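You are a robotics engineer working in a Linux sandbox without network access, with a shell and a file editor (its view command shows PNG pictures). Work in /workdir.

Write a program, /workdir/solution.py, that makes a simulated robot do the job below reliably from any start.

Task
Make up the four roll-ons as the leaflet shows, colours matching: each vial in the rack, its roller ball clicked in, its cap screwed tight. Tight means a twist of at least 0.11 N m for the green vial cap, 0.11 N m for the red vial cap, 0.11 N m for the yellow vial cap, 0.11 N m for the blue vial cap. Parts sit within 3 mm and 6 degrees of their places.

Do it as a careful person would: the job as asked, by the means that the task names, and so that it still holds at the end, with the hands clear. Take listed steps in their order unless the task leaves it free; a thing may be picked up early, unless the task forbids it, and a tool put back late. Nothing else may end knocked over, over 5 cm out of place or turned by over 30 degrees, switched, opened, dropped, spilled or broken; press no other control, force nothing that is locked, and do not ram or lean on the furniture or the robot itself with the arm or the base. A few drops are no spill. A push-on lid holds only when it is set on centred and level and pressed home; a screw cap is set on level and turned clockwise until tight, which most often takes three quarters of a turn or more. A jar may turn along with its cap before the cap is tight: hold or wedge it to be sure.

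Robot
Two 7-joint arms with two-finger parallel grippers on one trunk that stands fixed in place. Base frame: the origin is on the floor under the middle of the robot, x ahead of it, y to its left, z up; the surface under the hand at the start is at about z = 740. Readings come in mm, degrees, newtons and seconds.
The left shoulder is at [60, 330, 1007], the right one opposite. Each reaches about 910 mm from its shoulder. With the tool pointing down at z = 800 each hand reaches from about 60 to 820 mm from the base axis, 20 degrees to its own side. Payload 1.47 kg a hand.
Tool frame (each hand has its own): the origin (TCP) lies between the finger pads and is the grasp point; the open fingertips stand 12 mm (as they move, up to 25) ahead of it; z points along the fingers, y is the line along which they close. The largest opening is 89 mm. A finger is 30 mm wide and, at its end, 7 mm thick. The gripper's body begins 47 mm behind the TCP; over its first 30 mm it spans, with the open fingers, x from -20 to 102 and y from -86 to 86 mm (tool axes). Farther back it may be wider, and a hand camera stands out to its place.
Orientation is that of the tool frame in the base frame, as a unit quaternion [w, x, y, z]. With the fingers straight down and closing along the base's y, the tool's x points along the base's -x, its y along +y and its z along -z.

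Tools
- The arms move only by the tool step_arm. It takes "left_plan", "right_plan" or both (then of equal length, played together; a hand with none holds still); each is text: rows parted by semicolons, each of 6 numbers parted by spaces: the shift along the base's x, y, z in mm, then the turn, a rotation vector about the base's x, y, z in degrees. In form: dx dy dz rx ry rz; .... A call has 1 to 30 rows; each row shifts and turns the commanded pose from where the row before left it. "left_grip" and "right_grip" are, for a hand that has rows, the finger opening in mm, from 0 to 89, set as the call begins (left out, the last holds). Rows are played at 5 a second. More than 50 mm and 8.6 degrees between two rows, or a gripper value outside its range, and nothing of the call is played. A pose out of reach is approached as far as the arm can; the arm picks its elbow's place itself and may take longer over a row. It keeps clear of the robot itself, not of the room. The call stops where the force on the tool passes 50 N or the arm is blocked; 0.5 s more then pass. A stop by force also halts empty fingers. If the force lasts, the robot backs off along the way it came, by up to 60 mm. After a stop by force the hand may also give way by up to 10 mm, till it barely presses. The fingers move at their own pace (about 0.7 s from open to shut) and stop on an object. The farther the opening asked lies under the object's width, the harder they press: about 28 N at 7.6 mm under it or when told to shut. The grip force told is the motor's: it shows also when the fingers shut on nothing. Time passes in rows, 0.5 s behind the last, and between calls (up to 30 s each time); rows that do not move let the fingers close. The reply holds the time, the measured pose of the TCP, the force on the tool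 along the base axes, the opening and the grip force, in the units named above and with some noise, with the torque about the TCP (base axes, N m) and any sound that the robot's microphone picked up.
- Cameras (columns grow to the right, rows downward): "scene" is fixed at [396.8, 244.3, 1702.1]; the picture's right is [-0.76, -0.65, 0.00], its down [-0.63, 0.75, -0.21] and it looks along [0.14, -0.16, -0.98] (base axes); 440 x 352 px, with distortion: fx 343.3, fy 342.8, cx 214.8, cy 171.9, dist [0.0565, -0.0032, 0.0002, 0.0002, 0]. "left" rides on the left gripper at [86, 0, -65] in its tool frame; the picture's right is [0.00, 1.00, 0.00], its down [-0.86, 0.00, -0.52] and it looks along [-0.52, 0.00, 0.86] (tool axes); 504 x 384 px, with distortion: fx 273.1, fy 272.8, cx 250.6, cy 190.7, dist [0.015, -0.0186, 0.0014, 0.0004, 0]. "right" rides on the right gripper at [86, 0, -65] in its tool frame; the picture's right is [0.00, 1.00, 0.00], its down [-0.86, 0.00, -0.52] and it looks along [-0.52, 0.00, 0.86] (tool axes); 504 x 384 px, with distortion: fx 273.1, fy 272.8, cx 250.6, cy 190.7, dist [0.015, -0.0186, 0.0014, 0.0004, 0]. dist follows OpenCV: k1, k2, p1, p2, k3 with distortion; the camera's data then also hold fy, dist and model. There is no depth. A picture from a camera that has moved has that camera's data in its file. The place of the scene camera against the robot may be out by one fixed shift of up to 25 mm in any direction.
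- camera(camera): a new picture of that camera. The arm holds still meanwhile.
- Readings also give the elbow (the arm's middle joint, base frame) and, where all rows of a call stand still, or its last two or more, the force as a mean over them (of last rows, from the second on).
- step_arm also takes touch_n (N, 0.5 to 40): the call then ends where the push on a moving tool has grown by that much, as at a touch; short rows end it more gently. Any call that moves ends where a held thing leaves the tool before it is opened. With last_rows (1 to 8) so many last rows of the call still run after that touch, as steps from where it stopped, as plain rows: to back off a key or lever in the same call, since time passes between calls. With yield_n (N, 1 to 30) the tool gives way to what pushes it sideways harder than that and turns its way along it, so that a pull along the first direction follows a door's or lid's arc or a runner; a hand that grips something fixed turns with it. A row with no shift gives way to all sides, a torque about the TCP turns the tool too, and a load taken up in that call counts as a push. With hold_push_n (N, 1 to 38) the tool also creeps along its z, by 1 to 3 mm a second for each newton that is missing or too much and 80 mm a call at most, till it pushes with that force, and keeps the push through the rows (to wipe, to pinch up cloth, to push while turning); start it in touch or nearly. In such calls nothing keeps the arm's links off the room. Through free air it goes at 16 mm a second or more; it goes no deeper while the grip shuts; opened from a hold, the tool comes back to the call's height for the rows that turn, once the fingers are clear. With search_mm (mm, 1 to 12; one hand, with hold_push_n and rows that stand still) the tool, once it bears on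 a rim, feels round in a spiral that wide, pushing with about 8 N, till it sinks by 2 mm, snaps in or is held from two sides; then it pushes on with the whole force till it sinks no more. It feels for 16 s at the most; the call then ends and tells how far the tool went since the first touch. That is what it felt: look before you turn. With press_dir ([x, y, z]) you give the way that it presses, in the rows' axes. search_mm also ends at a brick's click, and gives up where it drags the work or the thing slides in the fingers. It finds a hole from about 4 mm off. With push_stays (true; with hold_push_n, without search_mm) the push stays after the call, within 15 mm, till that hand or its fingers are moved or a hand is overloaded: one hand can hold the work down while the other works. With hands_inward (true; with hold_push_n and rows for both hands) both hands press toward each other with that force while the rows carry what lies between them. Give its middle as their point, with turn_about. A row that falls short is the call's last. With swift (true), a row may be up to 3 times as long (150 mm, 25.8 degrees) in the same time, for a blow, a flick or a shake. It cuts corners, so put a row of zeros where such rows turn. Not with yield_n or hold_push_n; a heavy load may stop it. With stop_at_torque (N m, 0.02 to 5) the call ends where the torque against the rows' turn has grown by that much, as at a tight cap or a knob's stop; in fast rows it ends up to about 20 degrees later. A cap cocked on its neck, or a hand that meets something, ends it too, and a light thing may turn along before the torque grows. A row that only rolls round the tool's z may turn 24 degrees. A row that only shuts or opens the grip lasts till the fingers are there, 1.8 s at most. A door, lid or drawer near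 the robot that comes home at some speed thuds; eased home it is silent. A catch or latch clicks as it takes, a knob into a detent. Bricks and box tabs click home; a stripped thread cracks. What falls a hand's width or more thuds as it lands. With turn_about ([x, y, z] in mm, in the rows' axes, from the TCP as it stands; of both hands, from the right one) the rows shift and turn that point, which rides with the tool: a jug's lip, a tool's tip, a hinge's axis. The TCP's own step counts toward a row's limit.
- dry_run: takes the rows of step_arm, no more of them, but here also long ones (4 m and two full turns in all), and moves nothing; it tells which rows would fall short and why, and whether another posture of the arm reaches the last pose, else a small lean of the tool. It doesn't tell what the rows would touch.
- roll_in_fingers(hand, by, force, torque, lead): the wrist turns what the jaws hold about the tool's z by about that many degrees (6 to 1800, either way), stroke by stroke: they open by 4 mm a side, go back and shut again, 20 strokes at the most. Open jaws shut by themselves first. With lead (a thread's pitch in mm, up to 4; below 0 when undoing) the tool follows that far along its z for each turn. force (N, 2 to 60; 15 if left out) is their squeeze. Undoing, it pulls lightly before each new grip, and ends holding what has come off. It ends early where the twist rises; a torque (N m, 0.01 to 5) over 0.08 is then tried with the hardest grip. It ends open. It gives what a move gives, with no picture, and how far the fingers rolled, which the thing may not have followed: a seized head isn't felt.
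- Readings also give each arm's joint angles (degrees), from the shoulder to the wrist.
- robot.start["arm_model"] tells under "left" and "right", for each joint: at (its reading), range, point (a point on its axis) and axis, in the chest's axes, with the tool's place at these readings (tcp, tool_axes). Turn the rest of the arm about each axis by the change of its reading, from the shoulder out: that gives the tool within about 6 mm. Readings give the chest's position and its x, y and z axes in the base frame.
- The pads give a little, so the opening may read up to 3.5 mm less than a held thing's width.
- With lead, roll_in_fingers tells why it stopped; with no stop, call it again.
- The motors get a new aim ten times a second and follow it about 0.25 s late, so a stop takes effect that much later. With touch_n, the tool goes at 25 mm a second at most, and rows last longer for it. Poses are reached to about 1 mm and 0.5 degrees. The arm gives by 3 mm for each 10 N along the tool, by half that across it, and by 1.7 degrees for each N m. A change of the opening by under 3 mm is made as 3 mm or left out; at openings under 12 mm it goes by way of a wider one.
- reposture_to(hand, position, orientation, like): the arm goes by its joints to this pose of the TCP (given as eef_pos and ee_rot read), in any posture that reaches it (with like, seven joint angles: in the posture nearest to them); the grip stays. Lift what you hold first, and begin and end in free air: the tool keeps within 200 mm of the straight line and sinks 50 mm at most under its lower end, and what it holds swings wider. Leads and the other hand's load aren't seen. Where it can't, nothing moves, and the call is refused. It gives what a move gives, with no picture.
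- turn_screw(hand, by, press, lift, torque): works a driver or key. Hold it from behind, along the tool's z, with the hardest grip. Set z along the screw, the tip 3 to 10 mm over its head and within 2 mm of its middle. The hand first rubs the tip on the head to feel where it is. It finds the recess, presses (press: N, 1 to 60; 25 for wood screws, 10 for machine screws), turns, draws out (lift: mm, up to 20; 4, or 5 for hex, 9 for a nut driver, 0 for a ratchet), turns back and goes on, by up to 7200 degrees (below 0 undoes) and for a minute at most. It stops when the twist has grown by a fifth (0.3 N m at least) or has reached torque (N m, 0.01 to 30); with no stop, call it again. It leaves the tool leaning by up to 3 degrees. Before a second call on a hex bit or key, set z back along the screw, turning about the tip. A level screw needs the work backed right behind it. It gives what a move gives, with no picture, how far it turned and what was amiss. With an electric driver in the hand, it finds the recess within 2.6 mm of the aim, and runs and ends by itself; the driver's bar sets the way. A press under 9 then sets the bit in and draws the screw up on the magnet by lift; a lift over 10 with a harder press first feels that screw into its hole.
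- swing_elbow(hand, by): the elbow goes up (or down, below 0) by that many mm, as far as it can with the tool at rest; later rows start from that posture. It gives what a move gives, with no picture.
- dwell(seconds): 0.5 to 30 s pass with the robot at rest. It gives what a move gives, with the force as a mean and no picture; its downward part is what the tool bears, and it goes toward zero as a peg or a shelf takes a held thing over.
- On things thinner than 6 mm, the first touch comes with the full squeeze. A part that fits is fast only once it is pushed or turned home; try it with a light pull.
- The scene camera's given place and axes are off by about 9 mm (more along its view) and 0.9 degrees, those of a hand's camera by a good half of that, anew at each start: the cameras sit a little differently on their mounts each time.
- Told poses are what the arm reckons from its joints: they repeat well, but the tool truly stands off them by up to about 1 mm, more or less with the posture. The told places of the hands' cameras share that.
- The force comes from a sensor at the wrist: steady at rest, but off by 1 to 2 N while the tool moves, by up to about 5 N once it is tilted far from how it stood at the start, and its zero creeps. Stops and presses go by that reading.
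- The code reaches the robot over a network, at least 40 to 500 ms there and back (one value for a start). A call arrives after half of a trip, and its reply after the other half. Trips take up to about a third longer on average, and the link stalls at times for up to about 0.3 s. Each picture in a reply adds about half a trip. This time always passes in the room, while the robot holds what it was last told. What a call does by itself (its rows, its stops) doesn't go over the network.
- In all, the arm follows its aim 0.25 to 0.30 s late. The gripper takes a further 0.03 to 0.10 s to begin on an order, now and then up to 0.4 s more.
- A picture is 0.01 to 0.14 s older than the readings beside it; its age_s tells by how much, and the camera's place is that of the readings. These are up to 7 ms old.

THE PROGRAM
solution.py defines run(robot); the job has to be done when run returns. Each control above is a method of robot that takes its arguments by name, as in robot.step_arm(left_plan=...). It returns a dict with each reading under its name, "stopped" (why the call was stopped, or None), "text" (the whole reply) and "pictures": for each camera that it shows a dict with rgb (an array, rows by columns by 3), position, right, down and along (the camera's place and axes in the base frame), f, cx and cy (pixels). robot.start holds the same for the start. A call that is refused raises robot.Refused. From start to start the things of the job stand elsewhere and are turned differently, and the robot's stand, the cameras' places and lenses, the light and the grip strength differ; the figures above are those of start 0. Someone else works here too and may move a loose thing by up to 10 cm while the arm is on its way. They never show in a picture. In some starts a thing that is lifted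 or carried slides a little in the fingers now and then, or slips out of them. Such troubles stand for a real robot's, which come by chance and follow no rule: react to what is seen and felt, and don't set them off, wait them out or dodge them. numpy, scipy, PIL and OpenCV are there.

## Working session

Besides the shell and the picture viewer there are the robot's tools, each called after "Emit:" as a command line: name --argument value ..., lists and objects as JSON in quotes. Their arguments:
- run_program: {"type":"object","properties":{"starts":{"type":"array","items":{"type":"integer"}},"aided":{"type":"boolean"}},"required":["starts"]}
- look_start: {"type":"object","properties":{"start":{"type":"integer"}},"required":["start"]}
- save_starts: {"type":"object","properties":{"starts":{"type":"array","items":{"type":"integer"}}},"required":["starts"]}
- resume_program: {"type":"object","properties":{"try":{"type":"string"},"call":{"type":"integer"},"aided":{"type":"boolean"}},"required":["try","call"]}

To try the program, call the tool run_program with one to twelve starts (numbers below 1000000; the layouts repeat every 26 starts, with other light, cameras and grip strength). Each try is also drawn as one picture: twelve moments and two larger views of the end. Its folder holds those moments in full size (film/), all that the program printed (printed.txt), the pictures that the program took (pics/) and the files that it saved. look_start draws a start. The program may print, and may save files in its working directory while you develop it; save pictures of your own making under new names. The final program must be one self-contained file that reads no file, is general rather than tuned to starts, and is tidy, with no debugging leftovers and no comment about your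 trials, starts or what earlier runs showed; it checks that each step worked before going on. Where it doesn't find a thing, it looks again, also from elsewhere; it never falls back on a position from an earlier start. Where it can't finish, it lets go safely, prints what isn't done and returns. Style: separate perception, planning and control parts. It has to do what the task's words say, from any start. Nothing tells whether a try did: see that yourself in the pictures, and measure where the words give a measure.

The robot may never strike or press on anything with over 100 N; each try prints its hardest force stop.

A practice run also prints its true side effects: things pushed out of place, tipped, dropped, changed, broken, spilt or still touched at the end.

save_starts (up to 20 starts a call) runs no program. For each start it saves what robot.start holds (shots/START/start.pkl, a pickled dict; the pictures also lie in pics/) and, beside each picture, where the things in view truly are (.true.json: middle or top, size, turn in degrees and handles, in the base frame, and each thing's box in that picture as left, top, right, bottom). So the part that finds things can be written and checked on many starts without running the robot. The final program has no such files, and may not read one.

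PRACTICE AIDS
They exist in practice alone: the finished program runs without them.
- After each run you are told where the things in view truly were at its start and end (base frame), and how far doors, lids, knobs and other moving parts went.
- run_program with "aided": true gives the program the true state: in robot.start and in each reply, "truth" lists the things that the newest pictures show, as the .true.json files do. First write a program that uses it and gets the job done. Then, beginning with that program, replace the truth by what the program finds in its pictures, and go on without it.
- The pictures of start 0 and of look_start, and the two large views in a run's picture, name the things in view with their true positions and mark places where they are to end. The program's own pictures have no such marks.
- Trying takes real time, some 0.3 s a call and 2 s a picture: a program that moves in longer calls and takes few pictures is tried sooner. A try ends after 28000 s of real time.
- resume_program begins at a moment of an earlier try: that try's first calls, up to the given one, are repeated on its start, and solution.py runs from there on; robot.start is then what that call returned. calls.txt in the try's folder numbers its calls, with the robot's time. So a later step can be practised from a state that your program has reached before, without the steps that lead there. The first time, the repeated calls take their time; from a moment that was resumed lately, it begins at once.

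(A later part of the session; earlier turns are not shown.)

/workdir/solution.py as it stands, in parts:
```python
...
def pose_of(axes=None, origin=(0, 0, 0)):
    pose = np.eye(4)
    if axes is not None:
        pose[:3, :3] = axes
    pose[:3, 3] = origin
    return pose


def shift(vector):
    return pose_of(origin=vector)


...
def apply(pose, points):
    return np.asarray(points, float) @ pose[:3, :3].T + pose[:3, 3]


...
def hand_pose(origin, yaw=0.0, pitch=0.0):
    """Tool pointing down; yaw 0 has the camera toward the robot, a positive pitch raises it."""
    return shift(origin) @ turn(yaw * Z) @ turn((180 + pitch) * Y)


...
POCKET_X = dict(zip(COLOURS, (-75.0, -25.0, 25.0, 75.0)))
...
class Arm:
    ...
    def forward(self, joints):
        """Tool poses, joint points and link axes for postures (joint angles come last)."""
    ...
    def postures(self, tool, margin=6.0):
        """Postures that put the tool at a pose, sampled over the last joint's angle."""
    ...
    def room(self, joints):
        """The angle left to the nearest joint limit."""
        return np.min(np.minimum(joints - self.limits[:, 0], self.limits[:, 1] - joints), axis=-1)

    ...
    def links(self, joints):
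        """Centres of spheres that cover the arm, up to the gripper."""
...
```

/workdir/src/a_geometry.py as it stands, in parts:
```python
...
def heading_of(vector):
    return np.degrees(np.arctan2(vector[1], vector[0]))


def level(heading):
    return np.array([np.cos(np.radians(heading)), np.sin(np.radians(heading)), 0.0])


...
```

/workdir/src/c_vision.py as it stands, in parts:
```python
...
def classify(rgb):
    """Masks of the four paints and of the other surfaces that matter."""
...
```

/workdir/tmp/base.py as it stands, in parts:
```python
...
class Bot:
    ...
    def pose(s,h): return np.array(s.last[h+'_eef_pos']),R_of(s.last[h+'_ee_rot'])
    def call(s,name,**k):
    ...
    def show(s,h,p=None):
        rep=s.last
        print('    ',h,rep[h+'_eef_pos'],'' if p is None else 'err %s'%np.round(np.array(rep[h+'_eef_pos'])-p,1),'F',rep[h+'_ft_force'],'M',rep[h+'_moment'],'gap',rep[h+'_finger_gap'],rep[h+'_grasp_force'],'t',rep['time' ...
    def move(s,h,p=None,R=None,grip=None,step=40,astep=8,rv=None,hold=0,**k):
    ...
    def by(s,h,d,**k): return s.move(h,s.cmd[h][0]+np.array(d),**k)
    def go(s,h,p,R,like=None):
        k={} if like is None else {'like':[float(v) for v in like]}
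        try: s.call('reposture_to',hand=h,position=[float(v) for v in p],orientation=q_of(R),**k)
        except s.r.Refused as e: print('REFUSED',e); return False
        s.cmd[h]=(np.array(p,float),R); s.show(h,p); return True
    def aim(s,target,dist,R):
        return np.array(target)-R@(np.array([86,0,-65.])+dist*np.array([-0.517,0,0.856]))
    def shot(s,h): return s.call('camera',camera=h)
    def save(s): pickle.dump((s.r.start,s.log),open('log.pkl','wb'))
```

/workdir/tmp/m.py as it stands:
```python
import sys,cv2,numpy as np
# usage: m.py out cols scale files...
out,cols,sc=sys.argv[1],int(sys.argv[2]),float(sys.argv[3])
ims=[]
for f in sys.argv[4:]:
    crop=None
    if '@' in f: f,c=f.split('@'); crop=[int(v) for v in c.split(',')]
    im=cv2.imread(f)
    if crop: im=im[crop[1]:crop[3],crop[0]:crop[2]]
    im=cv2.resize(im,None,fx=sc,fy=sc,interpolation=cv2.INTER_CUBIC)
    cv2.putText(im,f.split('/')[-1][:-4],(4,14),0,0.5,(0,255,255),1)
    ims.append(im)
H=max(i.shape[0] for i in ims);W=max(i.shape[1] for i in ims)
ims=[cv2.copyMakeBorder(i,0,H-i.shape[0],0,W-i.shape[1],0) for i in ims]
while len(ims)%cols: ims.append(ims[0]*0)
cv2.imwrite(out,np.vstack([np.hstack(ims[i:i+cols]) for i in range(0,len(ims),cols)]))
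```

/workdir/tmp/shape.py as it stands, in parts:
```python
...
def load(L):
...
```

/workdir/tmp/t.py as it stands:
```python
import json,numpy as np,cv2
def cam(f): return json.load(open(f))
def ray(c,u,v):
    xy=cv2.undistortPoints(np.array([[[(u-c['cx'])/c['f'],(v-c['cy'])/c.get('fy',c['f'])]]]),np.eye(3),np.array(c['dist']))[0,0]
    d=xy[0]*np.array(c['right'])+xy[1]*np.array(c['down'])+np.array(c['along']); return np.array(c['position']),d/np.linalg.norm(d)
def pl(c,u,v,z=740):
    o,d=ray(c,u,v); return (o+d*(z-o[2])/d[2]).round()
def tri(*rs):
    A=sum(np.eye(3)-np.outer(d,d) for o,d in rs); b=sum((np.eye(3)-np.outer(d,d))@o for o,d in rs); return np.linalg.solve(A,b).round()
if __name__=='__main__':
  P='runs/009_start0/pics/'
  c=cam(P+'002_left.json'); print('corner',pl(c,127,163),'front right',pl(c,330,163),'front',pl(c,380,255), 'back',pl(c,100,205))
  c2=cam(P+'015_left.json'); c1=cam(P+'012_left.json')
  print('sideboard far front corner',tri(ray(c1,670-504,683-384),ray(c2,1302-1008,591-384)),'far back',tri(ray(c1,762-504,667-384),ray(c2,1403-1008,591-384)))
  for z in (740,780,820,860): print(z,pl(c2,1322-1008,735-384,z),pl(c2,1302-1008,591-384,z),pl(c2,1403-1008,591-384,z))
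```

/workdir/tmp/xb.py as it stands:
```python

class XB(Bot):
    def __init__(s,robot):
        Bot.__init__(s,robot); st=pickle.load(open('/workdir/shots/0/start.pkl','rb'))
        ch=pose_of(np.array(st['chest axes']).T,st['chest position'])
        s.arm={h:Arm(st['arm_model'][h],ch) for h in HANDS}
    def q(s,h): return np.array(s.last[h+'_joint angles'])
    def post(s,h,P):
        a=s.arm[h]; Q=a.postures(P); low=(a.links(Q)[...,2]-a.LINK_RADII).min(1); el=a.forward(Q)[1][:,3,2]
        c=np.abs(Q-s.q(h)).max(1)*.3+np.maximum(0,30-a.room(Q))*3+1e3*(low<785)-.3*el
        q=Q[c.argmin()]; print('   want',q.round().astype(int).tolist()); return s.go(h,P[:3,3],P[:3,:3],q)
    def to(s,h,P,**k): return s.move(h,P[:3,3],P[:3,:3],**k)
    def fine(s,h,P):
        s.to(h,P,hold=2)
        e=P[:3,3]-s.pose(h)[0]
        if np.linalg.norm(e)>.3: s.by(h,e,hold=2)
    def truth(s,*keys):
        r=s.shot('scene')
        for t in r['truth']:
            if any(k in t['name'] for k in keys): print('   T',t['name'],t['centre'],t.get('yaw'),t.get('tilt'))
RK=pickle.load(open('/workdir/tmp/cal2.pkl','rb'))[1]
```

View /workdir/tmp/a.png

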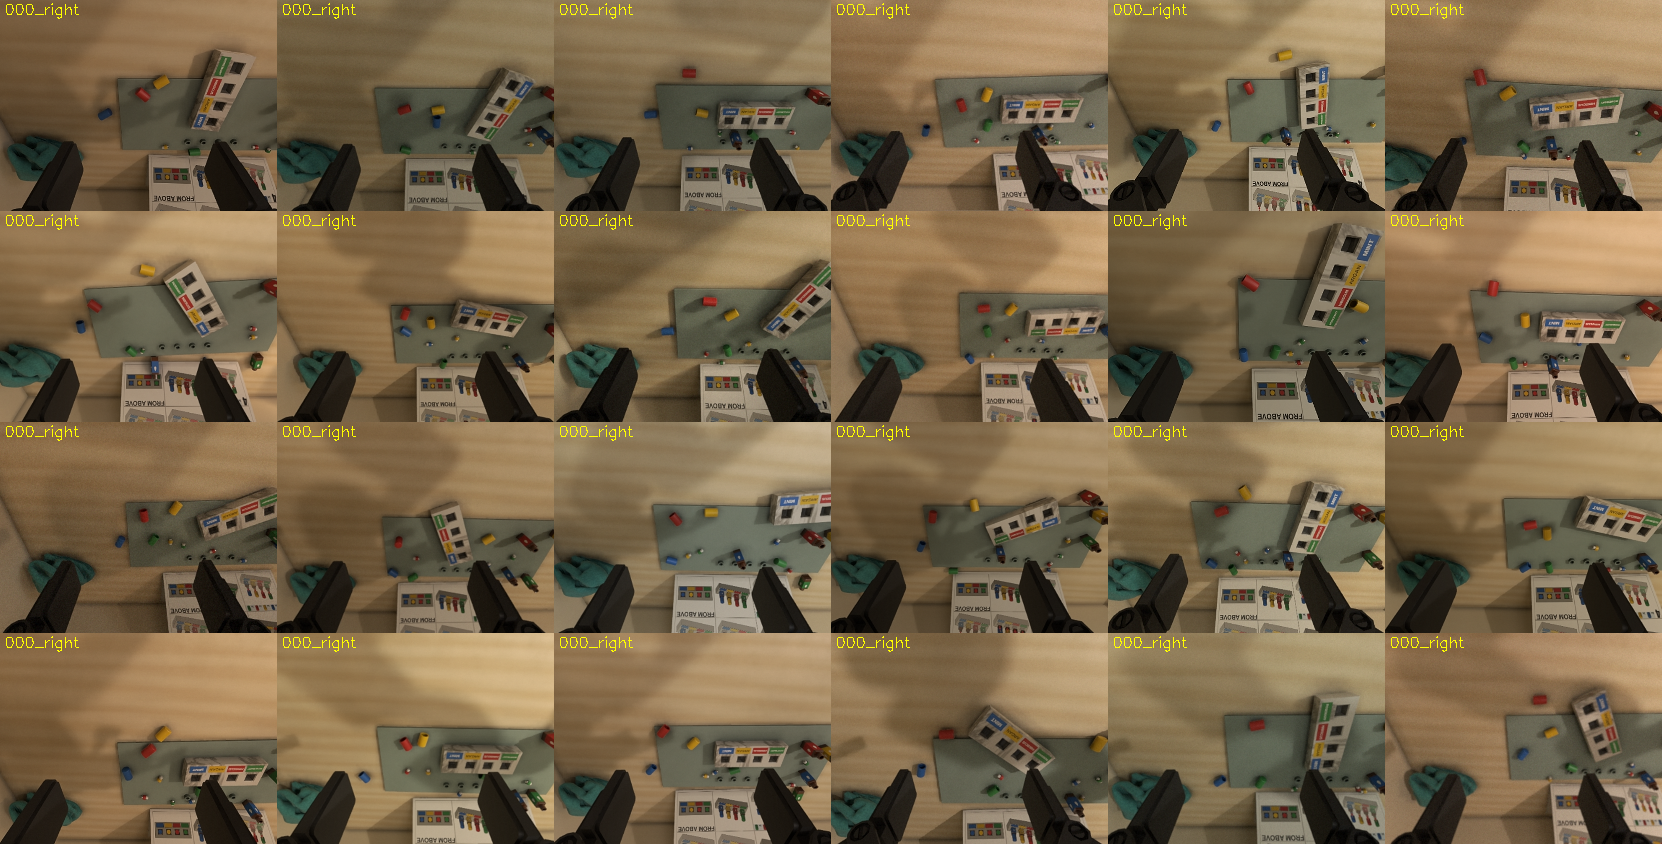

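```bash
cd /workdir; cat > tmp/t2.py <<'EOF'
import json,pickle,numpy as np,cv2
exec(open('tmp/t.py').read().split("if __name__")[0])
exec(open('src/a_geometry.py').read()+open('src/b_models.py').read()+open('src/c_vision.py').read())
for s in list(range(26))+[26,27,28]:
    t={}
    for c in ['scene','left','right']:
        for th in json.load(open(f'shots/{s}/pics/000_{c}.true.json'))['things']: t[th['name']]=th
    st=pickle.load(open(f'shots/{s}/start.pkl','rb'))
    c=cam(f'shots/{s}/pics/000_right.json'); m=classify(st['pictures']['right']['rgb'].astype(np.float32))['cloth']
    n,lab,stats,cen=cv2.connectedComponentsWithStats(np.uint8(m)); k=1+stats[1:,4].argmax(); v,u=np.nonzero(lab==k)
    P=np.array([pl(c,a,b_,770) for a,b_ in zip(u[::15],v[::15])])
    g=lambda n:(t[n]['centre'][:2],t[n].get('yaw')) if n in t else None
    print(s,'board',g('roll-on kit board'),'leaf',g('roll-on leaflet'),'shirt',[ (th['centre'],th['size']) for n,th in t.items() if 'shirt' in n.lower()],P.min(0)[:2],P.max(0)[:2],'R',np.round(st['right_eef_pos']),'elb',np.round(st['right_elbow']),'L',np.round(st['left_eef_pos']))
EOF
python3 tmp/t2.py | cut -c1-250
```

```text
0 board ([618.0, 60.0], -90.0) leaf None shirt [] [ 664. -611.] [ 865. -417.] R [ 430. -172. 1049.] elb [  91. -431. 1285.] L [ 412.  211. 1037.]
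1 board ([618.0, -40.0], -90.0) leaf None shirt [] [ 666. -730.] [ 890. -480.] R [ 407. -220. 1056.] elb [  68. -475. 1267.] L [ 415.  205. 1063.]
2 board ([618.0, -40.0], -90.0) leaf None shirt [] [ 658. -708.] [ 870. -484.] R [ 404. -225. 1070.] elb [  65. -477. 1266.] L [ 476.  242. 1012.]
3 board ([615.0, 38.0], -88.0) leaf None shirt [] [ 662. -600.] [ 837. -430.] R [ 431. -168. 1056.] elb [  92. -426. 1287.] L [ 425.  184. 1037.]
4 board None leaf None shirt [] [ 659. -640.] [ 831. -497.] R [ 406. -223. 1101.] elb [  69. -470. 1270.] L [ 360.  155. 1107.]
5 board ([606.0, -38.0], -92.0) leaf None shirt [] [ 667. -672.] [ 862. -460.] R [ 424. -185. 1008.] elb [  84. -442. 1282.] L [ 430.  172. 1039.]
6 board ([603.0, -4.0], -87.0) leaf None shirt [] [ 674. -667.] [ 874. -419.] R [ 436. -155. 1066.] elb [  95. -411. 1291.] L [ 360.  155. 1093.]
7 board None leaf None shirt [([851.0, 802.0, 878.0], [215.0, 244.0, 21.0])] [ 713. -657.] [ 888. -520.] R [ 412. -210. 1097.] elb [  74. -458. 1275.] L [ 450.  668. 1014.]
8 board ([618.0, 60.0], -90.0) leaf None shirt [] [ 660. -604.] [ 868. -420.] R [ 428. -176. 1060.] elb [  88. -435. 1284.] L [ 462.  223. 1020.]
9 board ([618.0, -140.0], -90.0) leaf None shirt [] [ 674. -816.] [ 857. -584.] R [ 405. -403. 1104.] elb [  46. -190. 1269.] L [460.  48. 977.]
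10 board ([620.0, -29.0], -91.0) leaf None shirt [] [ 664. -719.] [ 890. -537.] R [ 467. -300. 1016.] elb [  65. -444. 1282.] L [ 385.   71. 1102.]
11 board ([616.0, -47.0], -92.0) leaf None shirt [] [ 690. -701.] [ 861. -537.] R [ 417. -200. 1036.] elb [  77. -458. 1275.] L [ 445.  127. 1050.]
12 board ([616.0, 52.0], -88.0) leaf None shirt [] [ 663. -598.] [ 832. -371.] R [ 414. -208. 1085.] elb [  74. -460. 1275.] L [ 469.  243. 1007.]
13 board ([620.0, -96.0], -91.0) leaf None shirt [] [ 669. -764.] [ 865. -617.] R [ 360. -289. 1090.] elb [  32. -531. 1225.] L [ 452.   98. 1018.]
14 board ([618.0, -40.0], -90.0) leaf None shirt [] [ 659. -711.] [ 867. -485.] R [ 409. -216. 1079.] elb [  70. -468. 1271.] L [ 346.  183. 1106.]
15 board ([618.0, -90.0], -90.0) leaf None shirt [] [ 670. -769.] [ 874. -560.] R [ 395. -241. 1108.] elb [  60. -486. 1261.] L [ 447.  121. 1006.]
16 board ([607.0, -93.0], -91.0) leaf None shirt [] [ 661. -771.] [ 872. -530.] R [ 403. -227. 1070.] elb [  63. -479. 1265.] L [ 499.   77. 1003.]
17 board ([618.0, 60.0], -90.0) leaf None shirt [] [ 692. -611.] [ 835. -484.] R [ 427. -178. 1067.] elb [  88. -435. 1284.] L [ 412.  209. 1065.]
18 board ([662.0, 20.0], -89.0) leaf None shirt [] [ 762. -476.] [ 871. -428.] R [ 406. -221. 1030.] elb [  68. -481. 1263.] L [ 420.  195. 1062.]
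19 board ([656.0, -22.0], -91.0) leaf None shirt [] [ 710. -715.] [ 928. -510.] R [ 418. -199. 1052.] elb [  79. -458. 1275.] L [ 376.  575. 1092.]
20 board None leaf None shirt [] [ 672. -621.] [ 887. -420.] R [ 373. -118. 1082.] elb [  48. -393. 1298.] L [ 346.  185. 1106.]
21 board ([665.0, 16.0], -90.0) leaf None shirt [([851.0, 802.0, 878.0], [215.0, 244.0, 21.0])] [ 706. -662.] [ 929. -453.] R [ 427. -179. 1003.] elb [  87. -435. 1284.] L [ 449.  670. 1030.]
22 board ([620.0, -47.0], -90.0) leaf None shirt [] [ 656. -714.] [ 879. -543.] R [ 434. -287. 1022.] elb [  45. -462. 1273.] L [ 382.  568. 1088.]
23 board None leaf None shirt [] [ 673. -599.] [ 867. -434.] R [ 418. -197. 1080.] elb [  79. -451. 1278.] L [ 352.  604. 1005.]
24 board ([606.0, 60.0], -90.0) leaf None shirt [] [ 692. -589.] [ 836. -453.] R [ 362. -148. 1094.] elb [  31. -412. 1292.] L [ 414.  208. 1046.]
25 board None leaf None shirt [([851.0, 652.0, 878.0], [215.0, 244.0, 21.0])] [ 718. -820.] [ 873. -700.] R [ 420. -392. 1034.] elb [  43. -193. 1271.] L [519. 567. 977.]
26 board ([618.0, 60.0], -90.0) leaf None shirt [] [ 686. -621.] [ 849. -482.] R [ 422. -191. 1017.] elb [  82. -449. 1279.] L [ 351.  605. 1008.]
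27 board ([618.0, -40.0], -90.0) leaf None shirt [] [ 687. -731.] [ 905. -470.] R [ 411. -212. 1090.] elb [  72. -462. 1273.] L [ 374.  117. 1104.]
28 board ([618.0, -40.0], -90.0) leaf None shirt [] [ 680. -723.] [ 902. -477.] R [ 414. -207. 1030.] elb [  74. -465. 1272.] L [ 427.  180. 1024.]
```

```bash
cd /workdir
cat >> tmp/xb.py <<'EOF'
def _post(s,h,P,pick=None):
    a=s.arm[h]; Q=a.postures(P); L=a.links(Q); low=(L[...,2]-a.LINK_RADII).min(1); el=a.forward(Q)[1][:,3,2]
    wall=(L[...,1]-a.LINK_RADII).min(1)
    c=np.abs(Q-s.q(h)).max(1)*.3+np.maximum(0,30-a.room(Q))*3+1e3*(low<785)-.3*el+1e3*(wall<-530)
    q=Q[c.argmin()]; print('   want',q.round().astype(int).tolist(),c.min().round())
    def leg(P,q,depth):
        if s.go(h,P[:3,3],P[:3,:3],q): return True
        if depth>2: raise RuntimeError('no way')
        qm=(s.q(h)+q)/2; Pm=a.forward(qm)[0]
        if Pm[2,3]<950:
            Pm[2,3]=950; Qm=a.postures(Pm); qm=Qm[np.abs(Qm-qm).max(1).argmin()]
        return leg(Pm,qm,depth+1) and leg(P,q,depth+1)
    return leg(P,q,0)
XB.post=_post
EOF
cat > tmp/x.py <<'EOF'
def run(robot):
  b=XB(robot); h='left'
  try:
    top=apply(RK,(POCKET_X['red'],10,49.5)); print('top',top)
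    H=hand_pose((0,0,0),83,90)
    G=shift(top)@H@shift((17.5,0,-18.9))     # seated
    b.post(h,shift(70*Z)@G); b.fine(h,shift(25*Z)@G); b.shot(h)
    Rr=hand_pose((0,0,0),-97-35,55)[:3,:3]
    P=pose_of(Rr,b.aim(top+10*Z,190,Rr)); print(P[:3,3]); b.post('right',P); b.shot('right')
    b.fine(h,shift(12*Z)@G); b.shot('right'); b.shot(h)
    for i in range(12):
        b.by(h,[0,0,-1.5],hold=3)
        if i in (3,6,9,11): b.shot('right'); b.truth('red roller','hibiscus')
    b.by(h,[0,0,0],grip=30); b.shot('right'); b.truth('red roller','hibiscus')
  finally: b.save()
EOF
cat > xb.sh <<'EOF'
cd /workdir; cat src/a_* src/b_* src/c_* src/f_* tmp/base.py tmp/xb.py tmp/x.py > solution.py
EOF
sh xb.sh
```

```text
(no output)
```

Emit:
resume_program --try "006_start0" --call 60 --aided true

```text
start 0: the program ran to its end; ended at 144 s after 35 calls; force stops 0; side effects: none; picture: runs/010_start0/film.png
truly, at the start (base frame, mm): vial rack middle [524.0, 25.0, 764.0], turned -7.0 degrees; rosemary oil vial middle [691.0, 288.0, 784.0], turned -46.0 degrees; hibiscus oil vial middle [553.0, 244.0, 784.0], turned 49.0 degrees; argan oil vial middle [504.0, 289.0, 784.0], turned -85.0 degrees; mint oil vial middle [618.0, 272.0, 784.0], turned 55.0 degrees; green roller ball middle [738.0, 261.0, 755.0], turned 96.0 degrees; green vial cap middle [742.0, 12.0, 760.0], turned -173.0 degrees; red roller ball middle [723.0, 211.0, 755.0], turned -2.0 degrees; red vial cap middle [526.0, -164.0, 760.0], turned 137.0 degrees; yellow roller ball middle [724.0, -86.0, 755.0], turned 14.0 degrees; yellow vial cap middle [491.0, -118.0, 760.0], turned -145.0 degrees; blue roller ball middle [724.0, 93.0, 755.0], turned -45.0 degrees; blue vial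 cap middle [594.0, -271.0, 752.0], turned -148.0 degrees; roll-on kit board middle [618.0, 60.0, 749.0], turned -90.0 degrees
truly, at the end (base frame, mm): vial rack middle [524.0, 25.0, 764.0], turned -7.0 degrees; rosemary oil vial middle [450.0, 45.0, 793.0], turned -97.0 degrees; hibiscus oil vial middle [500.0, 37.0, 794.0], turned -7.0 degrees; argan oil vial middle [550.0, 32.0, 795.0], turned -98.0 degrees; mint oil vial middle [618.0, 272.0, 784.0], turned 55.0 degrees; green roller ball middle [738.0, 261.0, 755.0], turned 96.0 degrees; green vial cap middle [742.0, 12.0, 760.0], turned -173.0 degrees; red roller ball middle [499.0, 37.0, 834.0], turned 94.0 degrees; red vial cap middle [526.0, -165.0, 760.0], turned 137.0 degrees; yellow roller ball middle [724.0, -86.0, 755.0], turned 14.0 degrees; yellow vial cap middle [491.0, -119.0, 760.0], turned -145.0 degrees; blue roller ball middle [724.0, 93.0, 755.0], turned -45.0 degrees; blue vial cap middle [594.0, -271.0, 752.0], turned -148.0 degrees; roll-on kit board middle [618.0, 60.0, 749.0], turned -90.0 degrees; roll-on leaflet middle [877.0, 68.0, 873.0], turned -92.0 degrees
7, 70, 70, -151]
## 14 step_arm {} real 2.7 
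     left [501.1, 57.4, 854.2] err [-0.9 -0.  -0.3] F [4.5, 1.2, -4.3] M [-0.61, 0.03, -0.61] gap 14.5 27.7 t 120.2 q [-30, 47, 37, 117, 70, 70, -152]
## 15 step_arm {} real 3.4 
     left [501.4, 57.6, 852.9] err [-0.6  0.2 -0.1] F [4.3, 1.2, -4.5] M [-0.64, 0.03, -0.61] gap 14.5 27.9 t 121.9 q [-30, 47, 37, 117, 70, 70, -152]
   T hibiscus oil vial [500.0, 38.0, 794.0] -7.0 1
   T red roller ball [499.0, 39.0, 837.0] 94.0 0
## 18 step_arm {} real 3.2 
     left [501.5, 57.4, 851.8] err [-0.5 -0.   0.3] F [4.3, 1.3, -4.4] M [-0.62, 0.03, -0.6] gap 14.5 28.0 t 124.9 q [-30, 47, 37, 117, 70, 70, -152]
## 19 step_arm {} real 2.9 
     left [501.7, 57.2, 850.8] err [-0.3 -0.2  0.8] F [4.3, 1.5, -1.8] M [-0.68, 0.04, -0.6] gap 14.5 27.5 t 126.7 q [-30, 47, 37, 117, 70, 70, -152]
## 20 step_arm {} real 3.1 
     left [501.9, 56.7, 850.7] err [-0.1 -0.7  2.2] F [4.2, 1.7, 0.1] M [-0.68, 0.04, -0.61] gap 14.5 28.7 t 128.5 q [-30, 48, 37, 116, 70, 70, -152]
   T hibiscus oil vial [500.0, 38.0, 794.0] -7.0 1
   T red roller ball [499.0, 38.0, 835.0] 94.0 1
## 23 step_arm {} real 3.6 
     left [502.2, 56.4, 850.4] err [ 0.2 -1.   3.4] F [3.5, 2.2, 3.9] M [-0.74, 0.07, -0.61] gap 14.5 28.1 t 131.5 q [-30, 48, 37, 116, 70, 70, -152]
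## 24 step_arm {} real 3.3 
     left [502.5, 56.4, 850.3] err [0.3 0.  1.4] F [3.0, 2.3, 5.7] M [-0.8, 0.09, -0.62] gap 14.5 28.5 t 133.2 q [-30, 48, 37, 116, 70, 71, -152]
## 25 step_arm {} real 3.3 
     left [502.4, 56.1, 850.2] err [ 0.2 -0.3  2.8] F [3.3, 3.1, 8.0] M [-0.81, 0.08, -0.62] gap 14.5 27.5 t 135.0 q [-30, 48, 37, 116, 70, 71, -152]
   T hibiscus oil vial [500.0, 38.0, 794.0] -7.0 1
   T red roller ball [500.0, 37.0, 835.0] 94.0 1
## 28 step_arm {} real 3.9 heard: snap
     left [502.5, 56.0, 849.3] err [ 0.3 -0.4  3.4] F [2.0, 3.6, 10.5] M [-0.83, 0.11, -0.66] gap 14.5 28.0 t 138.0 q [-30, 48, 37, 116, 70, 71, -152]
## 29 step_arm {} real 3.5 
     left [502.3, 56.1, 849.2] err [-0.2  0.1  1.4] F [2.8, 3.0, 11.9] M [-0.9, 0.09, -0.66] gap 14.5 27.9 t 139.7 q [-30, 49, 37, 116, 70, 71, -152]
   T hibiscus oil vial [500.0, 37.0, 794.0] -7.0 1
   T red roller ball [500.0, 37.0, 834.0] 94.0 1
## 32 step_arm {'left_grip': 30} real 3.1 
     left [502.4, 56.2, 849.3] err [-0.1  0.2  1.5] F [4.4, 1.5, -4.5] M [-0.64, 0.03, -0.61] gap 30.4 0.1 t 142.8 q [-30, 49, 37, 116, 70, 71, -152]
   T hibiscus oil vial [500.0, 37.0, 794.0] -7.0 1
   T red roller ball [499.0, 37.0, 834.0] 94.0 1
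```

```bash
cd /workdir; head -26 runs/010_start0/printed.txt | cut -c1-200; P=runs/010_start0/pics; L=($(ls $P/*left.png)); R=($(ls $P/*right.png)); echo ${L[@]} ${R[@]}; python3 tmp/m.py tmp/a.png 3 1 ${L[-2]} ${L[-1]} ${R[-7]} ${R[-6]} ${R[-2]} ${R[-1]}
```

```text
top [499.31233086  38.61408331 829.68170597]
   want [-33, 37, 41, 120, 73, 73, -146] -290.0
REFUSED it found no way there; nothing moved
## 1 reposture_to {'hand': 'left'} real 4.1 
     left [604.0, 143.8, 949.6] err [-0.  -0.2 -0.4] F [1.8, 0.9, -2.7] M [-0.36, 0.24, -0.16] gap 14.5 27.5 t 98.1 q [-9, 34, 13, 84, 42, 85, -18]
## 2 reposture_to {'hand': 'left'} real 4.1 
     left [501.7, 57.3, 917.3] err [ 0.1 -0.1  0.1] F [4.3, 1.3, -4.6] M [-0.66, 0.05, -0.6] gap 14.5 27.8 t 101.7 q [-33, 37, 41, 120, 73, 73, -146]
## 3 step_arm {} real 1.7 
     left [501.1, 57.5, 871.6] err [-0.5  0.1 -0.6] F [4.2, 1.3, -4.5] M [-0.65, 0.04, -0.58] gap 14.5 28.2 t 103.5 q [-31, 44, 38, 118, 71, 71, -150]
## 4 step_arm {} real 1.6 
     left [502.2, 56.8, 872.8] err [ 0.1 -0.4  0. ] F [4.1, 1.5, -4.6] M [-0.66, 0.04, -0.58] gap 14.5 28.5 t 105.0 q [-31, 44, 38, 118, 71, 71, -150]
[450.48776697 -15.61108837 905.70393871]
   want [-38, -10, 79, 141, 140, 19, -138] -341.0
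## 6 reposture_to {'hand': 'right'} real 5.1 
     right [450.4, -15.6, 905.4] err [-0.1  0.  -0.3] F [-0.2, 0.0, 0.2] M [-0.03, -0.02, -0.01] gap 88.8 0.0 t 109.9 q [-40, -13, 80, 142, 138, 21, -135]
## 8 step_arm {} real 1.7 
     left [501.2, 57.3, 859.4] err [-0.4 -0.1  0.2] F [4.2, 1.3, -4.5] M [-0.64, 0.04, -0.59] gap 14.5 27.6 t 112.1 q [-30, 46, 37, 117, 70, 71, -151]
## 9 step_arm {} real 1.7 
     left [501.3, 57.4, 859.4] err [-0.7 -0.   0.4] F [4.2, 1.3, -4.4] M [-0.62, 0.04, -0.58] gap 14.5 28.3 t 113.6 q [-30, 46, 37, 117, 70, 71, -151]
## 12 step_arm {} real 2.1 
     left [501.7, 57.6, 857.3] err [-0.3  0.2 -0.2] F [4.3, 1.3, -4.5] M [-0.65, 0.03, -0.6] gap 14.5 27.7 t 116.7 q [-30, 46, 37, 117, 70, 70, -151]
## 13 step_arm {} real 2.1 
     left [501.6, 57.5, 856.2] err [-0.4  0.1  0.2] F [4.5, 1.4, -4.5] M [-0.64, 0.04, -0.63] gap 14.5 27.5 t 118.4 q [-30, 46, 37, 117, 70, 70, -151]
## 14 step_arm {} real 2.7 
     left [501.1, 57.4, 854.2] err [-0.9 -0.  -0.3] F [4.5, 1.2, -4.3] M [-0.61, 0.03, -0.61] gap 14.5 27.7 t 120.2 q [-30, 47, 37, 117, 70, 70, -152]
## 15 step_arm {} real 3.4 
runs/010_start0/pics/085_left.png runs/010_start0/pics/092_left.png runs/010_start0/pics/088_right.png runs/010_start0/pics/091_right.png runs/010_start0/pics/098_right.png runs/010_start0/pics/103_right.png runs/010_start0/pics/108_right.png runs/010_start0/pics/112_right.png runs/010_start0/pics/115_right.png
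```

View /workdir/tmp/a.png

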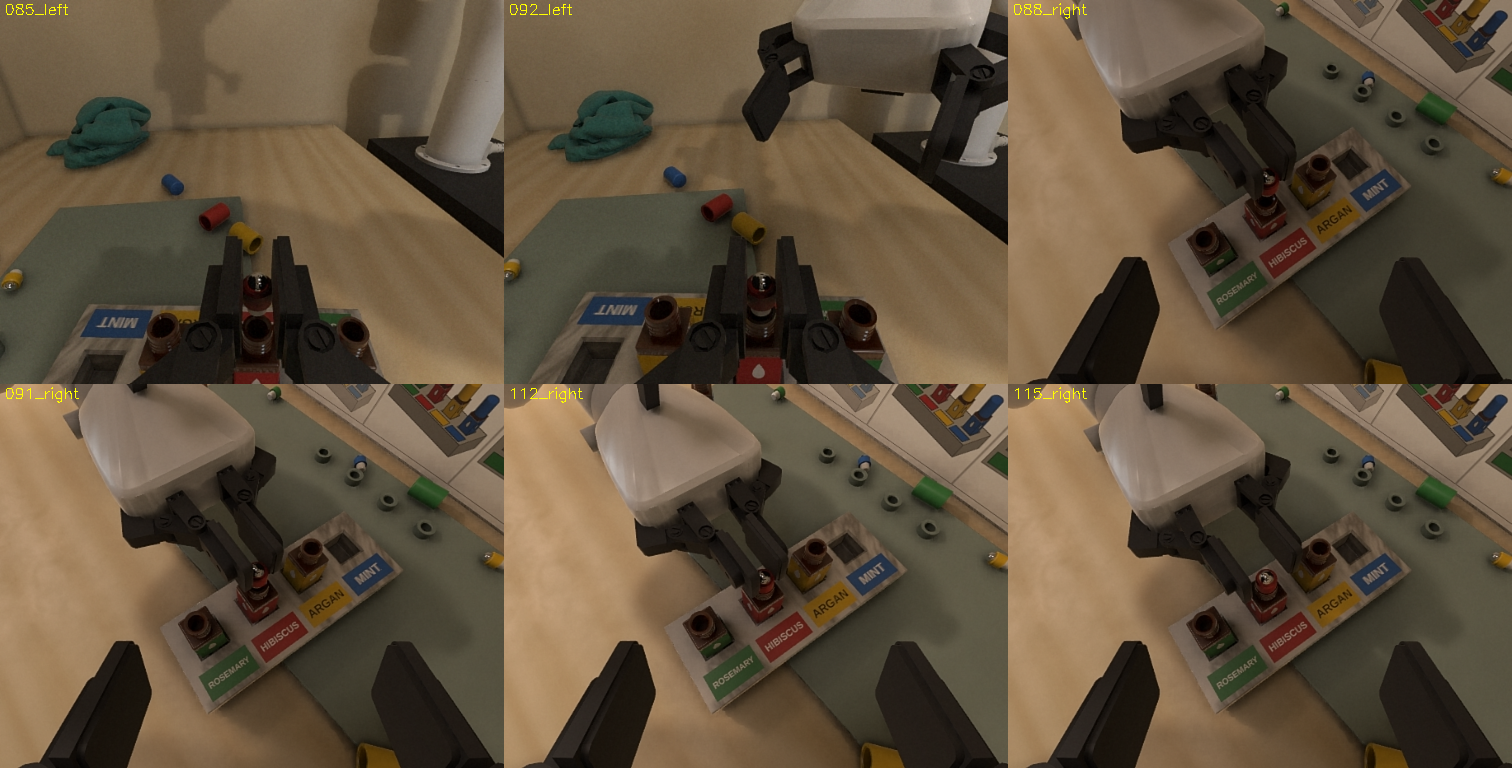

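```bash
cd /workdir; tail -2 runs/010_start0/calls.txt
cat > tmp/x.py <<'EOF'
def run(robot):
  b=XB(robot); h='left'
  try:
    b.by('right',[-30,-60,80]); b.post('right',hand_pose((330,-260,1080),0))
    b.by(h,[0,10,90])
    c=np.array([526,-164.5,760.]); d=level(227)
    P=hand_pose(c+2.5*d,47); P[2,3]=749.5+25.4
    b.post(h,shift(130*Z)@P); b.by(h,[0,0,0],grip=40); b.fine(h,shift(30*Z)@P); b.shot(h); b.to(h,P,touch_n=4,step=4); b.by(h,[0,0,0],grip=0); b.by(h,[0,0,170]); b.shot(h)
    b.truth('red vial cap')
    top=np.array([499.6,37.6,830.5])
    G=shift(top)@hand_pose((0,0,0),83,90)@shift((20,0,-14.9))     # cap's rim at the neck's top
    b.post(h,shift(70*Z)@G); b.fine(h,shift(19*Z)@G); b.shot(h);b.truth('red vial cap')
    b.fine(h,shift(3*Z)@G); b.shot(h)
    b.by(h,[0,0,-20],touch_n=4,step=2); b.by(h,[0,0,0],hold=3); b.shot(h); b.truth('red vial cap','hibiscus')
    b.by(h,[0,0,0],grip=36); b.truth('red vial cap'); b.by(h,[0,0,80]); b.shot(h); b.truth('red vial cap')
    T=shift(top+(0,0,20))@hand_pose((0,0,0),83)
    b.post(h,shift(70*Z)@T); b.shot(h)
  finally: b.save()
EOF
sh xb.sh
```

```text
93 143.2 s camera
94 143.8 s camera
```

Emit:
resume_program --try "010_start0" --call 93 --aided true

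```text
start 0: the program ran to its end; ended at 193 s after 32 calls; force stops 0; side effects: none; picture: runs/011_start0/film.png
truly, at the start (base frame, mm): vial rack middle [524.0, 25.0, 764.0], turned -7.0 degrees; rosemary oil vial middle [691.0, 288.0, 784.0], turned -46.0 degrees; hibiscus oil vial middle [553.0, 244.0, 784.0], turned 49.0 degrees; argan oil vial middle [504.0, 289.0, 784.0], turned -85.0 degrees; mint oil vial middle [618.0, 272.0, 784.0], turned 55.0 degrees; green roller ball middle [738.0, 261.0, 755.0], turned 96.0 degrees; green vial cap middle [742.0, 12.0, 760.0], turned -173.0 degrees; red roller ball middle [723.0, 211.0, 755.0], turned -2.0 degrees; red vial cap middle [526.0, -164.0, 760.0], turned 137.0 degrees; yellow roller ball middle [724.0, -86.0, 755.0], turned 14.0 degrees; yellow vial cap middle [491.0, -118.0, 760.0], turned -145.0 degrees; blue roller ball middle [724.0, 93.0, 755.0], turned -45.0 degrees; blue vial cap middle [594.0, -271.0, 752.0], turned -148.0 degrees; roll-on kit board middle [618.0, 60.0, 749.0], turned -90.0 degrees
truly, at the end (base frame, mm): vial rack middle [524.0, 25.0, 764.0], turned -7.0 degrees; rosemary oil vial middle [450.0, 45.0, 793.0], turned -97.0 degrees; hibiscus oil vial middle [500.0, 39.0, 794.0], turned -7.0 degrees; argan oil vial middle [550.0, 32.0, 795.0], turned -97.0 degrees; mint oil vial middle [618.0, 272.0, 784.0], turned 55.0 degrees; green roller ball middle [738.0, 261.0, 755.0], turned 96.0 degrees; green vial cap middle [742.0, 12.0, 760.0], turned -173.0 degrees; red vial cap middle [499.0, 39.0, 839.0], turned -146.0 degrees; yellow roller ball middle [724.0, -86.0, 755.0], turned 14.0 degrees; yellow vial cap middle [491.0, -119.0,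 760.0], turned -145.0 degrees; blue roller ball middle [724.0, 93.0, 755.0], turned -45.0 degrees; blue vial cap middle [594.0, -271.0, 752.0], turned -148.0 degrees; roll-on kit board middle [618.0, 60.0, 749.0], turned -90.0 degrees; roll-on leaflet middle [877.0, 68.0, 873.0], turned -92.0 degrees
.4] err [ 0.4 -0.4 -1.5] F [-0.2, 0.1, 0.1] M [-0.02, -0.04, -0.01] gap 23.8 27.7 t 164.8 q [46, 49, 2, 49, -2, 82, -86]
   T red vial cap [526.0, -165.0, 928.0] 137.0 90
   want [-32, 36, 40, 120, 74, 73, -146] -339.0
## 14 reposture_to {'hand': 'left'} real 5.7 
     left [501.9, 51.7, 920.1] err [ 0.5 -0.7 -0.4] F [4.2, 1.1, -4.7] M [-0.66, 0.04, -0.57] gap 23.8 27.9 t 169.9 q [-32, 36, 40, 120, 74, 74, -146]
## 15 step_arm {} real 2.4 
     left [501.2, 52.3, 869.3] err [-0.2 -0.1 -0.2] F [4.3, 1.4, -4.4] M [-0.63, 0.04, -0.59] gap 23.8 27.7 t 171.7 q [-29, 44, 37, 118, 72, 71, -151]
## 16 step_arm {} real 2.1 
     left [501.2, 52.3, 869.4] err [-0.4 -0.2 -0.3] F [4.2, 1.3, -4.3] M [-0.62, 0.04, -0.58] gap 23.8 27.6 t 173.2 q [-29, 44, 37, 118, 72, 71, -151]
   T red vial cap [499.0, 37.0, 867.0] 98.0 0
## 19 step_arm {} real 2.0 
     left [501.3, 51.8, 853.4] err [-0.1 -0.6 -0.1] F [4.4, 1.3, -4.5] M [-0.63, 0.05, -0.61] gap 23.8 28.1 t 176.0 q [-28, 46, 36, 117, 71, 71, -152]
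## 20 step_arm {} real 1.7 
     left [501.4, 51.8, 853.5] err [-0.1 -1.2 -0.1] F [4.4, 1.1, -4.4] M [-0.63, 0.04, -0.61] gap 23.8 27.6 t 177.6 q [-28, 46, 36, 117, 71, 71, -152]
## 22 step_arm {'touch_n': 4} real 4.6 stopped in row 9 (left hand): the force on the tool changed by as much as was asked; the commanded pose now lies on the row's line, as far along as the tool got
     left [502.0, 52.5, 841.1] err [ 0.5 -0.5  7.5] F [4.3, 1.5, -3.4] M [-0.64, 0.02, -0.59] gap 23.8 27.9 t 180.9 q [-28, 48, 35, 116, 71, 70, -153]
## 23 step_arm {} real 3.1 
     left [502.0, 52.5, 841.1] err [0. 0. 0.] F [4.3, 1.3, -3.7] M [-0.63, 0.02, -0.57] gap 23.8 27.7 t 182.7 q [-28, 48, 35, 116, 71, 70, -153]
   T hibiscus oil vial [500.0, 38.0, 794.0] -7.0 0
   T red vial cap [500.0, 38.0, 839.0] 98.0 0
## 26 step_arm {'left_grip': 36} real 2.6 
     left [501.9, 52.5, 841.1] err [-0.1  0.   0. ] F [4.3, 1.3, -4.3] M [-0.62, 0.04, -0.59] gap 35.6 0.0 t 185.3 q [-28, 48, 35, 116, 71, 70, -153]
   T red vial cap [499.0, 38.0, 839.0] 98.0 1
## 28 step_arm {} real 1.1 
     left [501.2, 53.0, 920.9] err [-0.8  0.5 -0.2] F [4.1, 1.4, -4.5] M [-0.67, 0.04, -0.57] gap 35.6 0.0 t 187.4 q [-32, 36, 40, 120, 74, 74, -146]
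   T red vial cap [499.0, 38.0, 839.0] 98.0 1
   want [46, 14, -14, 108, 4, 59, -66] -360.0
## 31 reposture_to {'hand': 'left'} real 3.2 
     left [499.8, 37.7, 920.7] err [0.2 0.1 0.2] F [-0.2, 0.0, 0.3] M [-0.01, -0.05, -0.01] gap 35.6 0.1 t 191.8 q [45, 14, -12, 108, 3, 58, -66]
```

```bash
cd /workdir; tail -1 runs/011_start0/calls.txt; cat > tmp/x.py <<'EOF'
def run(robot):
  b=XB(robot); h='left'
  try:
    T=shift((499.5,38,856.5))@hand_pose((0,0,0),83)
    b.fine(h,shift(30*Z)@T); b.to(h,T,touch_n=5); b.by(h,[0,0,0],grip=0); b.truth('red vial cap')
    for i in range(3):
        r=b.call('roll_in_fingers',hand=h,by=540,force=15,torque=0.15,lead=2.5); b.show(h); b.cmd[h]=b.pose(h); print(set(r)-set(robot.start),heading_of(b.pose(h)[1][:,0])); b.truth('red vial cap','hibiscus','rack')
    b.shot(h)
    b.by(h,[0,0,0],grip=0)
    for i in range(8):
        b.move(h,rv=np.array([0,0,-2.]),hold=3)
    b.truth('red vial cap','hibiscus','rack')
  finally: b.save()
EOF
sh xb.sh
```

```text
125 192.2 s camera
```

Emit:
resume_program --try "011_start0" --call 125 --aided true

```text
start 0: the program ran to its end; ended at 288 s after 22 calls; force stops 0; side effects: ro cap1 is still touched; picture: runs/012_start0/film.png
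truly, at the start (base frame, mm): vial rack middle [524.0, 25.0, 764.0], turned -7.0 degrees; rosemary oil vial middle [691.0, 288.0, 784.0], turned -46.0 degrees; hibiscus oil vial middle [553.0, 244.0, 784.0], turned 49.0 degrees; argan oil vial middle [504.0, 289.0, 784.0], turned -85.0 degrees; mint oil vial middle [618.0, 272.0, 784.0], turned 55.0 degrees; green roller ball middle [738.0, 261.0, 755.0], turned 96.0 degrees; green vial cap middle [742.0, 12.0, 760.0], turned -173.0 degrees; red roller ball middle [723.0, 211.0, 755.0], turned -2.0 degrees; red vial cap middle [526.0, -164.0, 760.0], turned 137.0 degrees; yellow roller ball middle [724.0, -86.0, 755.0], turned 14.0 degrees; yellow vial cap middle [491.0, -118.0, 760.0], turned -145.0 degrees; blue roller ball middle [724.0, 93.0, 755.0], turned -45.0 degrees; blue vial cap middle [594.0, -271.0, 752.0], turned -148.0 degrees; roll-on kit board middle [618.0, 60.0, 749.0], turned -90.0 degrees
truly, at the end (base frame, mm): vial rack middle [522.0, 25.0, 764.0], turned -16.0 degrees; rosemary oil vial middle [452.0, 55.0, 793.0], turned -106.0 degrees; hibiscus oil vial middle [500.0, 41.0, 794.0], turned -19.0 degrees; argan oil vial middle [549.0, 28.0, 795.0], turned -106.0 degrees; mint oil vial middle [618.0, 272.0, 784.0], turned 55.0 degrees; green roller ball middle [738.0, 260.0, 755.0], turned 96.0 degrees; green vial cap middle [742.0, 12.0, 760.0], turned -173.0 degrees; red vial cap middle [500.0, 41.0, 834.0], turned -96.0 degrees; yellow roller ball middle [724.0, -86.0, 755.0], turned 14.0 degrees; yellow vial cap middle [491.0, -119.0, 760.0], turned -145.0 degrees; blue roller ball middle [724.0, 93.0, 755.0], turned -45.0 degrees; blue vial cap middle [594.0, -271.0, 752.0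], turned -148.0 degrees; roll-on kit board middle [618.0, 60.0, 749.0], turned -90.0 degrees; roll-on leaflet middle [877.0, 68.0, 873.0], turned -92.0 degrees
 50, -13]
{'strokes', 'fingers rolled', 'right_mean force', 'left_mean force'} -48.3086621731792
   T vial rack [524.0, 26.0, 764.0] -8.0 1
   T hibiscus oil vial [500.0, 39.0, 794.0] -7.0 1
   T red vial cap [499.0, 39.0, 834.0] -84.0 1
## 10 roll_in_fingers {'hand': 'left', 'by': 540, 'force': 15, 'torque': 0.15, 'lead': 2.5} real 18.4 fingers rolled: 2.0 | strokes: 2 | stopped: the twist at the wrist rose to the torque asked for
     left [500.6, 38.4, 853.1]  F [-0.2, 0.2, 0.3] M [-0.05, -0.03, 0.0] gap 35.3 0.1 t 270.6 q [30, 19, 5, 112, -3, 50, -20]
{'strokes', 'fingers rolled', 'right_mean force', 'left_mean force'} -55.945152785081305
   T vial rack [523.0, 25.0, 764.0] -13.0 1
   T hibiscus oil vial [500.0, 40.0, 794.0] -13.0 1
   T red vial cap [499.0, 40.0, 834.0] -91.0 1
## 13 step_arm {'left_grip': 0} real 2.2 
     left [500.7, 38.4, 853.0] err [ 0.1  0.  -0.1] F [0.1, 0.2, 0.2] M [-0.02, -0.04, 0.0] gap 23.8 28.2 t 273.2 q [30, 19, 5, 112, -3, 50, -20]
## 14 step_arm {} real 3.8 
     left [500.8, 38.6, 853.0] err [ 0.2  0.2 -0.1] F [0.4, 0.5, 0.2] M [0.05, -0.1, 0.01] gap 23.8 27.7 t 275.0 q [29, 19, 5, 112, -3, 50, -22]
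## 15 step_arm {} real 3.8 
     left [500.6, 38.5, 853.6] err [0.  0.1 0.5] F [-0.2, -0.2, 0.3] M [0.05, -0.04, 0.48] gap 23.8 28.1 t 276.7 q [29, 19, 5, 112, -3, 50, -23]
## 16 step_arm {} real 4.3 
     left [500.7, 38.9, 853.6] err [0.1 0.5 0.5] F [0.9, 2.2, 0.2] M [0.24, -0.1, 0.43] gap 23.8 28.3 t 278.5 q [29, 19, 5, 112, -4, 50, -25]
## 17 step_arm {} real 4.0 
     left [500.8, 38.7, 853.6] err [0.2 0.3 0.5] F [0.2, 2.8, 0.8] M [0.19, -0.11, 0.44] gap 23.8 28.0 t 280.2 q [29, 20, 6, 111, -4, 50, -27]
## 18 step_arm {} real 3.9 
     left [500.8, 38.5, 853.6] err [0.2 0.1 0.5] F [-1.0, 2.1, 0.6] M [0.19, -0.08, 0.41] gap 23.8 28.0 t 282.0 q [28, 19, 6, 112, -4, 50, -29]
## 19 step_arm {} real 3.4 
     left [500.4, 38.3, 853.6] err [-0.2 -0.1  0.5] F [1.0, 1.6, 0.1] M [0.06, -0.15, 0.37] gap 23.8 28.1 t 283.8 q [28, 19, 6, 112, -4, 49, -30]
## 20 step_arm {} real 3.4 
     left [500.6, 38.5, 853.6] err [0.  0.1 0.5] F [0.5, 1.2, 0.3] M [0.06, -0.12, 0.36] gap 23.8 27.6 t 285.5 q [28, 19, 7, 112, -4, 50, -32]
## 21 step_arm {} real 3.7 
     left [500.7, 38.6, 853.6] err [0.1 0.2 0.5] F [0.2, 0.4, 0.6] M [0.09, -0.17, 0.33] gap 23.8 27.5 t 287.3 q [27, 19, 7, 112, -4, 50, -34]
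   T vial rack [522.0, 25.0, 764.0] -16.0 1
   T hibiscus oil vial [500.0, 41.0, 794.0] -19.0 1
   T red vial cap [500.0, 41.0, 834.0] -96.0 1
```

```bash
cd /workdir; head -22 runs/012_start0/printed.txt | cut -c1-260; python3 - <<'EOF'
import pickle
s,L=pickle.load(open('/workdir/runs/012_start0/log.pkl','rb'))
for n,k,r in L:
    if n=='roll_in_fingers': print(r['text']); print(r['stopped'],r['strokes'],r['fingers rolled']); break
EOF
```

```text
## 1 step_arm {} real 1.1 
     left [499.7, 38.9, 886.2] err [ 0.2  0.9 -0.3] F [0.0, 0.2, 0.2] M [-0.04, -0.02, 0.01] gap 35.6 0.0 t 193.8 q [43, 16, -10, 111, 4, 54, -66]
## 2 step_arm {} real 1.2 
     left [499.5, 37.5, 886.7] err [ 0.2  0.4 -0.1] F [0.0, 0.1, 0.3] M [-0.02, -0.02, 0.0] gap 35.6 0.0 t 195.3 q [43, 16, -10, 110, 4, 54, -66]
## 3 step_arm {'touch_n': 5} real 1.5 
     left [499.2, 38.6, 856.1] err [-0.3  0.6 -0.4] F [0.0, 0.1, 0.4] M [-0.01, -0.01, 0.0] gap 35.6 0.1 t 197.5 q [42, 18, -10, 113, 4, 49, -66]
## 4 step_arm {'left_grip': 0} real 2.0 
     left [499.5, 38.5, 856.6] err [0.  0.5 0.1] F [0.0, -0.1, 0.6] M [0.0, -0.05, 0.0] gap 24.1 27.9 t 199.1 q [42, 18, -10, 113, 4, 49, -66]
   T red vial cap [499.0, 39.0, 839.0] 96.0 1
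## 6 roll_in_fingers {'hand': 'left', 'by': 540, 'force': 15, 'torque': 0.15, 'lead': 2.5} real 69.2 fingers rolled: 502.0 | strokes: 6 | stopped: the twist at the wrist rose to the torque asked for
     left [500.3, 38.6, 853.4]  F [-0.2, 0.3, 0.2] M [-0.05, -0.04, 0.0] gap 36.3 0.0 t 245.4 q [32, 19, 2, 112, 0, 50, -5]
{'strokes', 'fingers rolled', 'right_mean force', 'left_mean force'} -38.53857905750985
   T vial rack [524.0, 25.0, 764.0] -8.0 1
   T hibiscus oil vial [499.0, 38.0, 794.0] -7.0 1
   T red vial cap [499.0, 38.0, 834.0] -80.0 1
## 8 roll_in_fingers {'hand': 'left', 'by': 540, 'force': 15, 'torque': 0.15, 'lead': 2.5} real 16.8 fingers rolled: 2.0 | strokes: 2 | stopped: the twist at the wrist rose to the torque asked for
     left [500.5, 38.4, 853.3]  F [-0.1, 0.1, 0.2] M [-0.03, -0.04, 0.0] gap 35.3 0.0 t 258.1 q [30, 19, 3, 112, -2, 50, -13]
{'strokes', 'fingers rolled', 'right_mean force', 'left_mean force'} -48.3086621731792
   T vial rack [524.0, 26.0, 764.0] -8.0 1
   T hibiscus oil vial [500.0, 39.0, 794.0] -7.0 1
   T red vial cap [499.0, 39.0, 834.0] -84.0 1
## 10 roll_in_fingers {'hand': 'left', 'by': 540, 'force': 15, 'torque': 0.15, 'lead': 2.5} real 18.4 fingers rolled: 2.0 | strokes: 2 | stopped: the twist at the wrist rose to the torque asked for
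time: 245.4
left_eef_pos: [500.3, 38.6, 853.4]
left_ee_rot: [0.0, 0.944, -0.33, -0.007]
left_ft_force: [-0.2, 0.3, 0.2]
left_mean force: [-0.17, 0.17, 0.15]
left_moment: [-0.05, -0.04, 0.0]
left_finger_gap: 36.3
left_grasp_force: 0.0
left_joint angles: [31.7, 19.1, 1.8, 111.8, -0.5, 49.9, -4.7]
left_elbow: [183.0, 252.1, 1267.1]
right_eef_pos: [329.9, -259.9, 1079.7]
right_ee_rot: [0.001, 0.001, 1.0, -0.001]
right_ft_force: [-0.1, 0.1, -0.1]
right_mean force: [0.04, 0.0, -0.18]
right_moment: [-0.03, -0.04, 0.0]
right_finger_gap: 88.8
right_grasp_force: 0.1
right_joint angles: [44.4, -42.3, -19.3, 131.7, -13.1, 88.9, -149.8]
right_elbow: [-42.9, -455.0, 1257.2]
chest position: [-0.1, 0.0, 1006.8]
chest axes: [[1.0, 0.0, 0.0], [0.0, 1.0, 0.0], [0.0, 0.0, 1.0]]
fingers rolled: 502.0
strokes: 6
stopped: the twist at the wrist rose to the torque asked for
the twist at the wrist rose to the torque asked for 6 502.0
```

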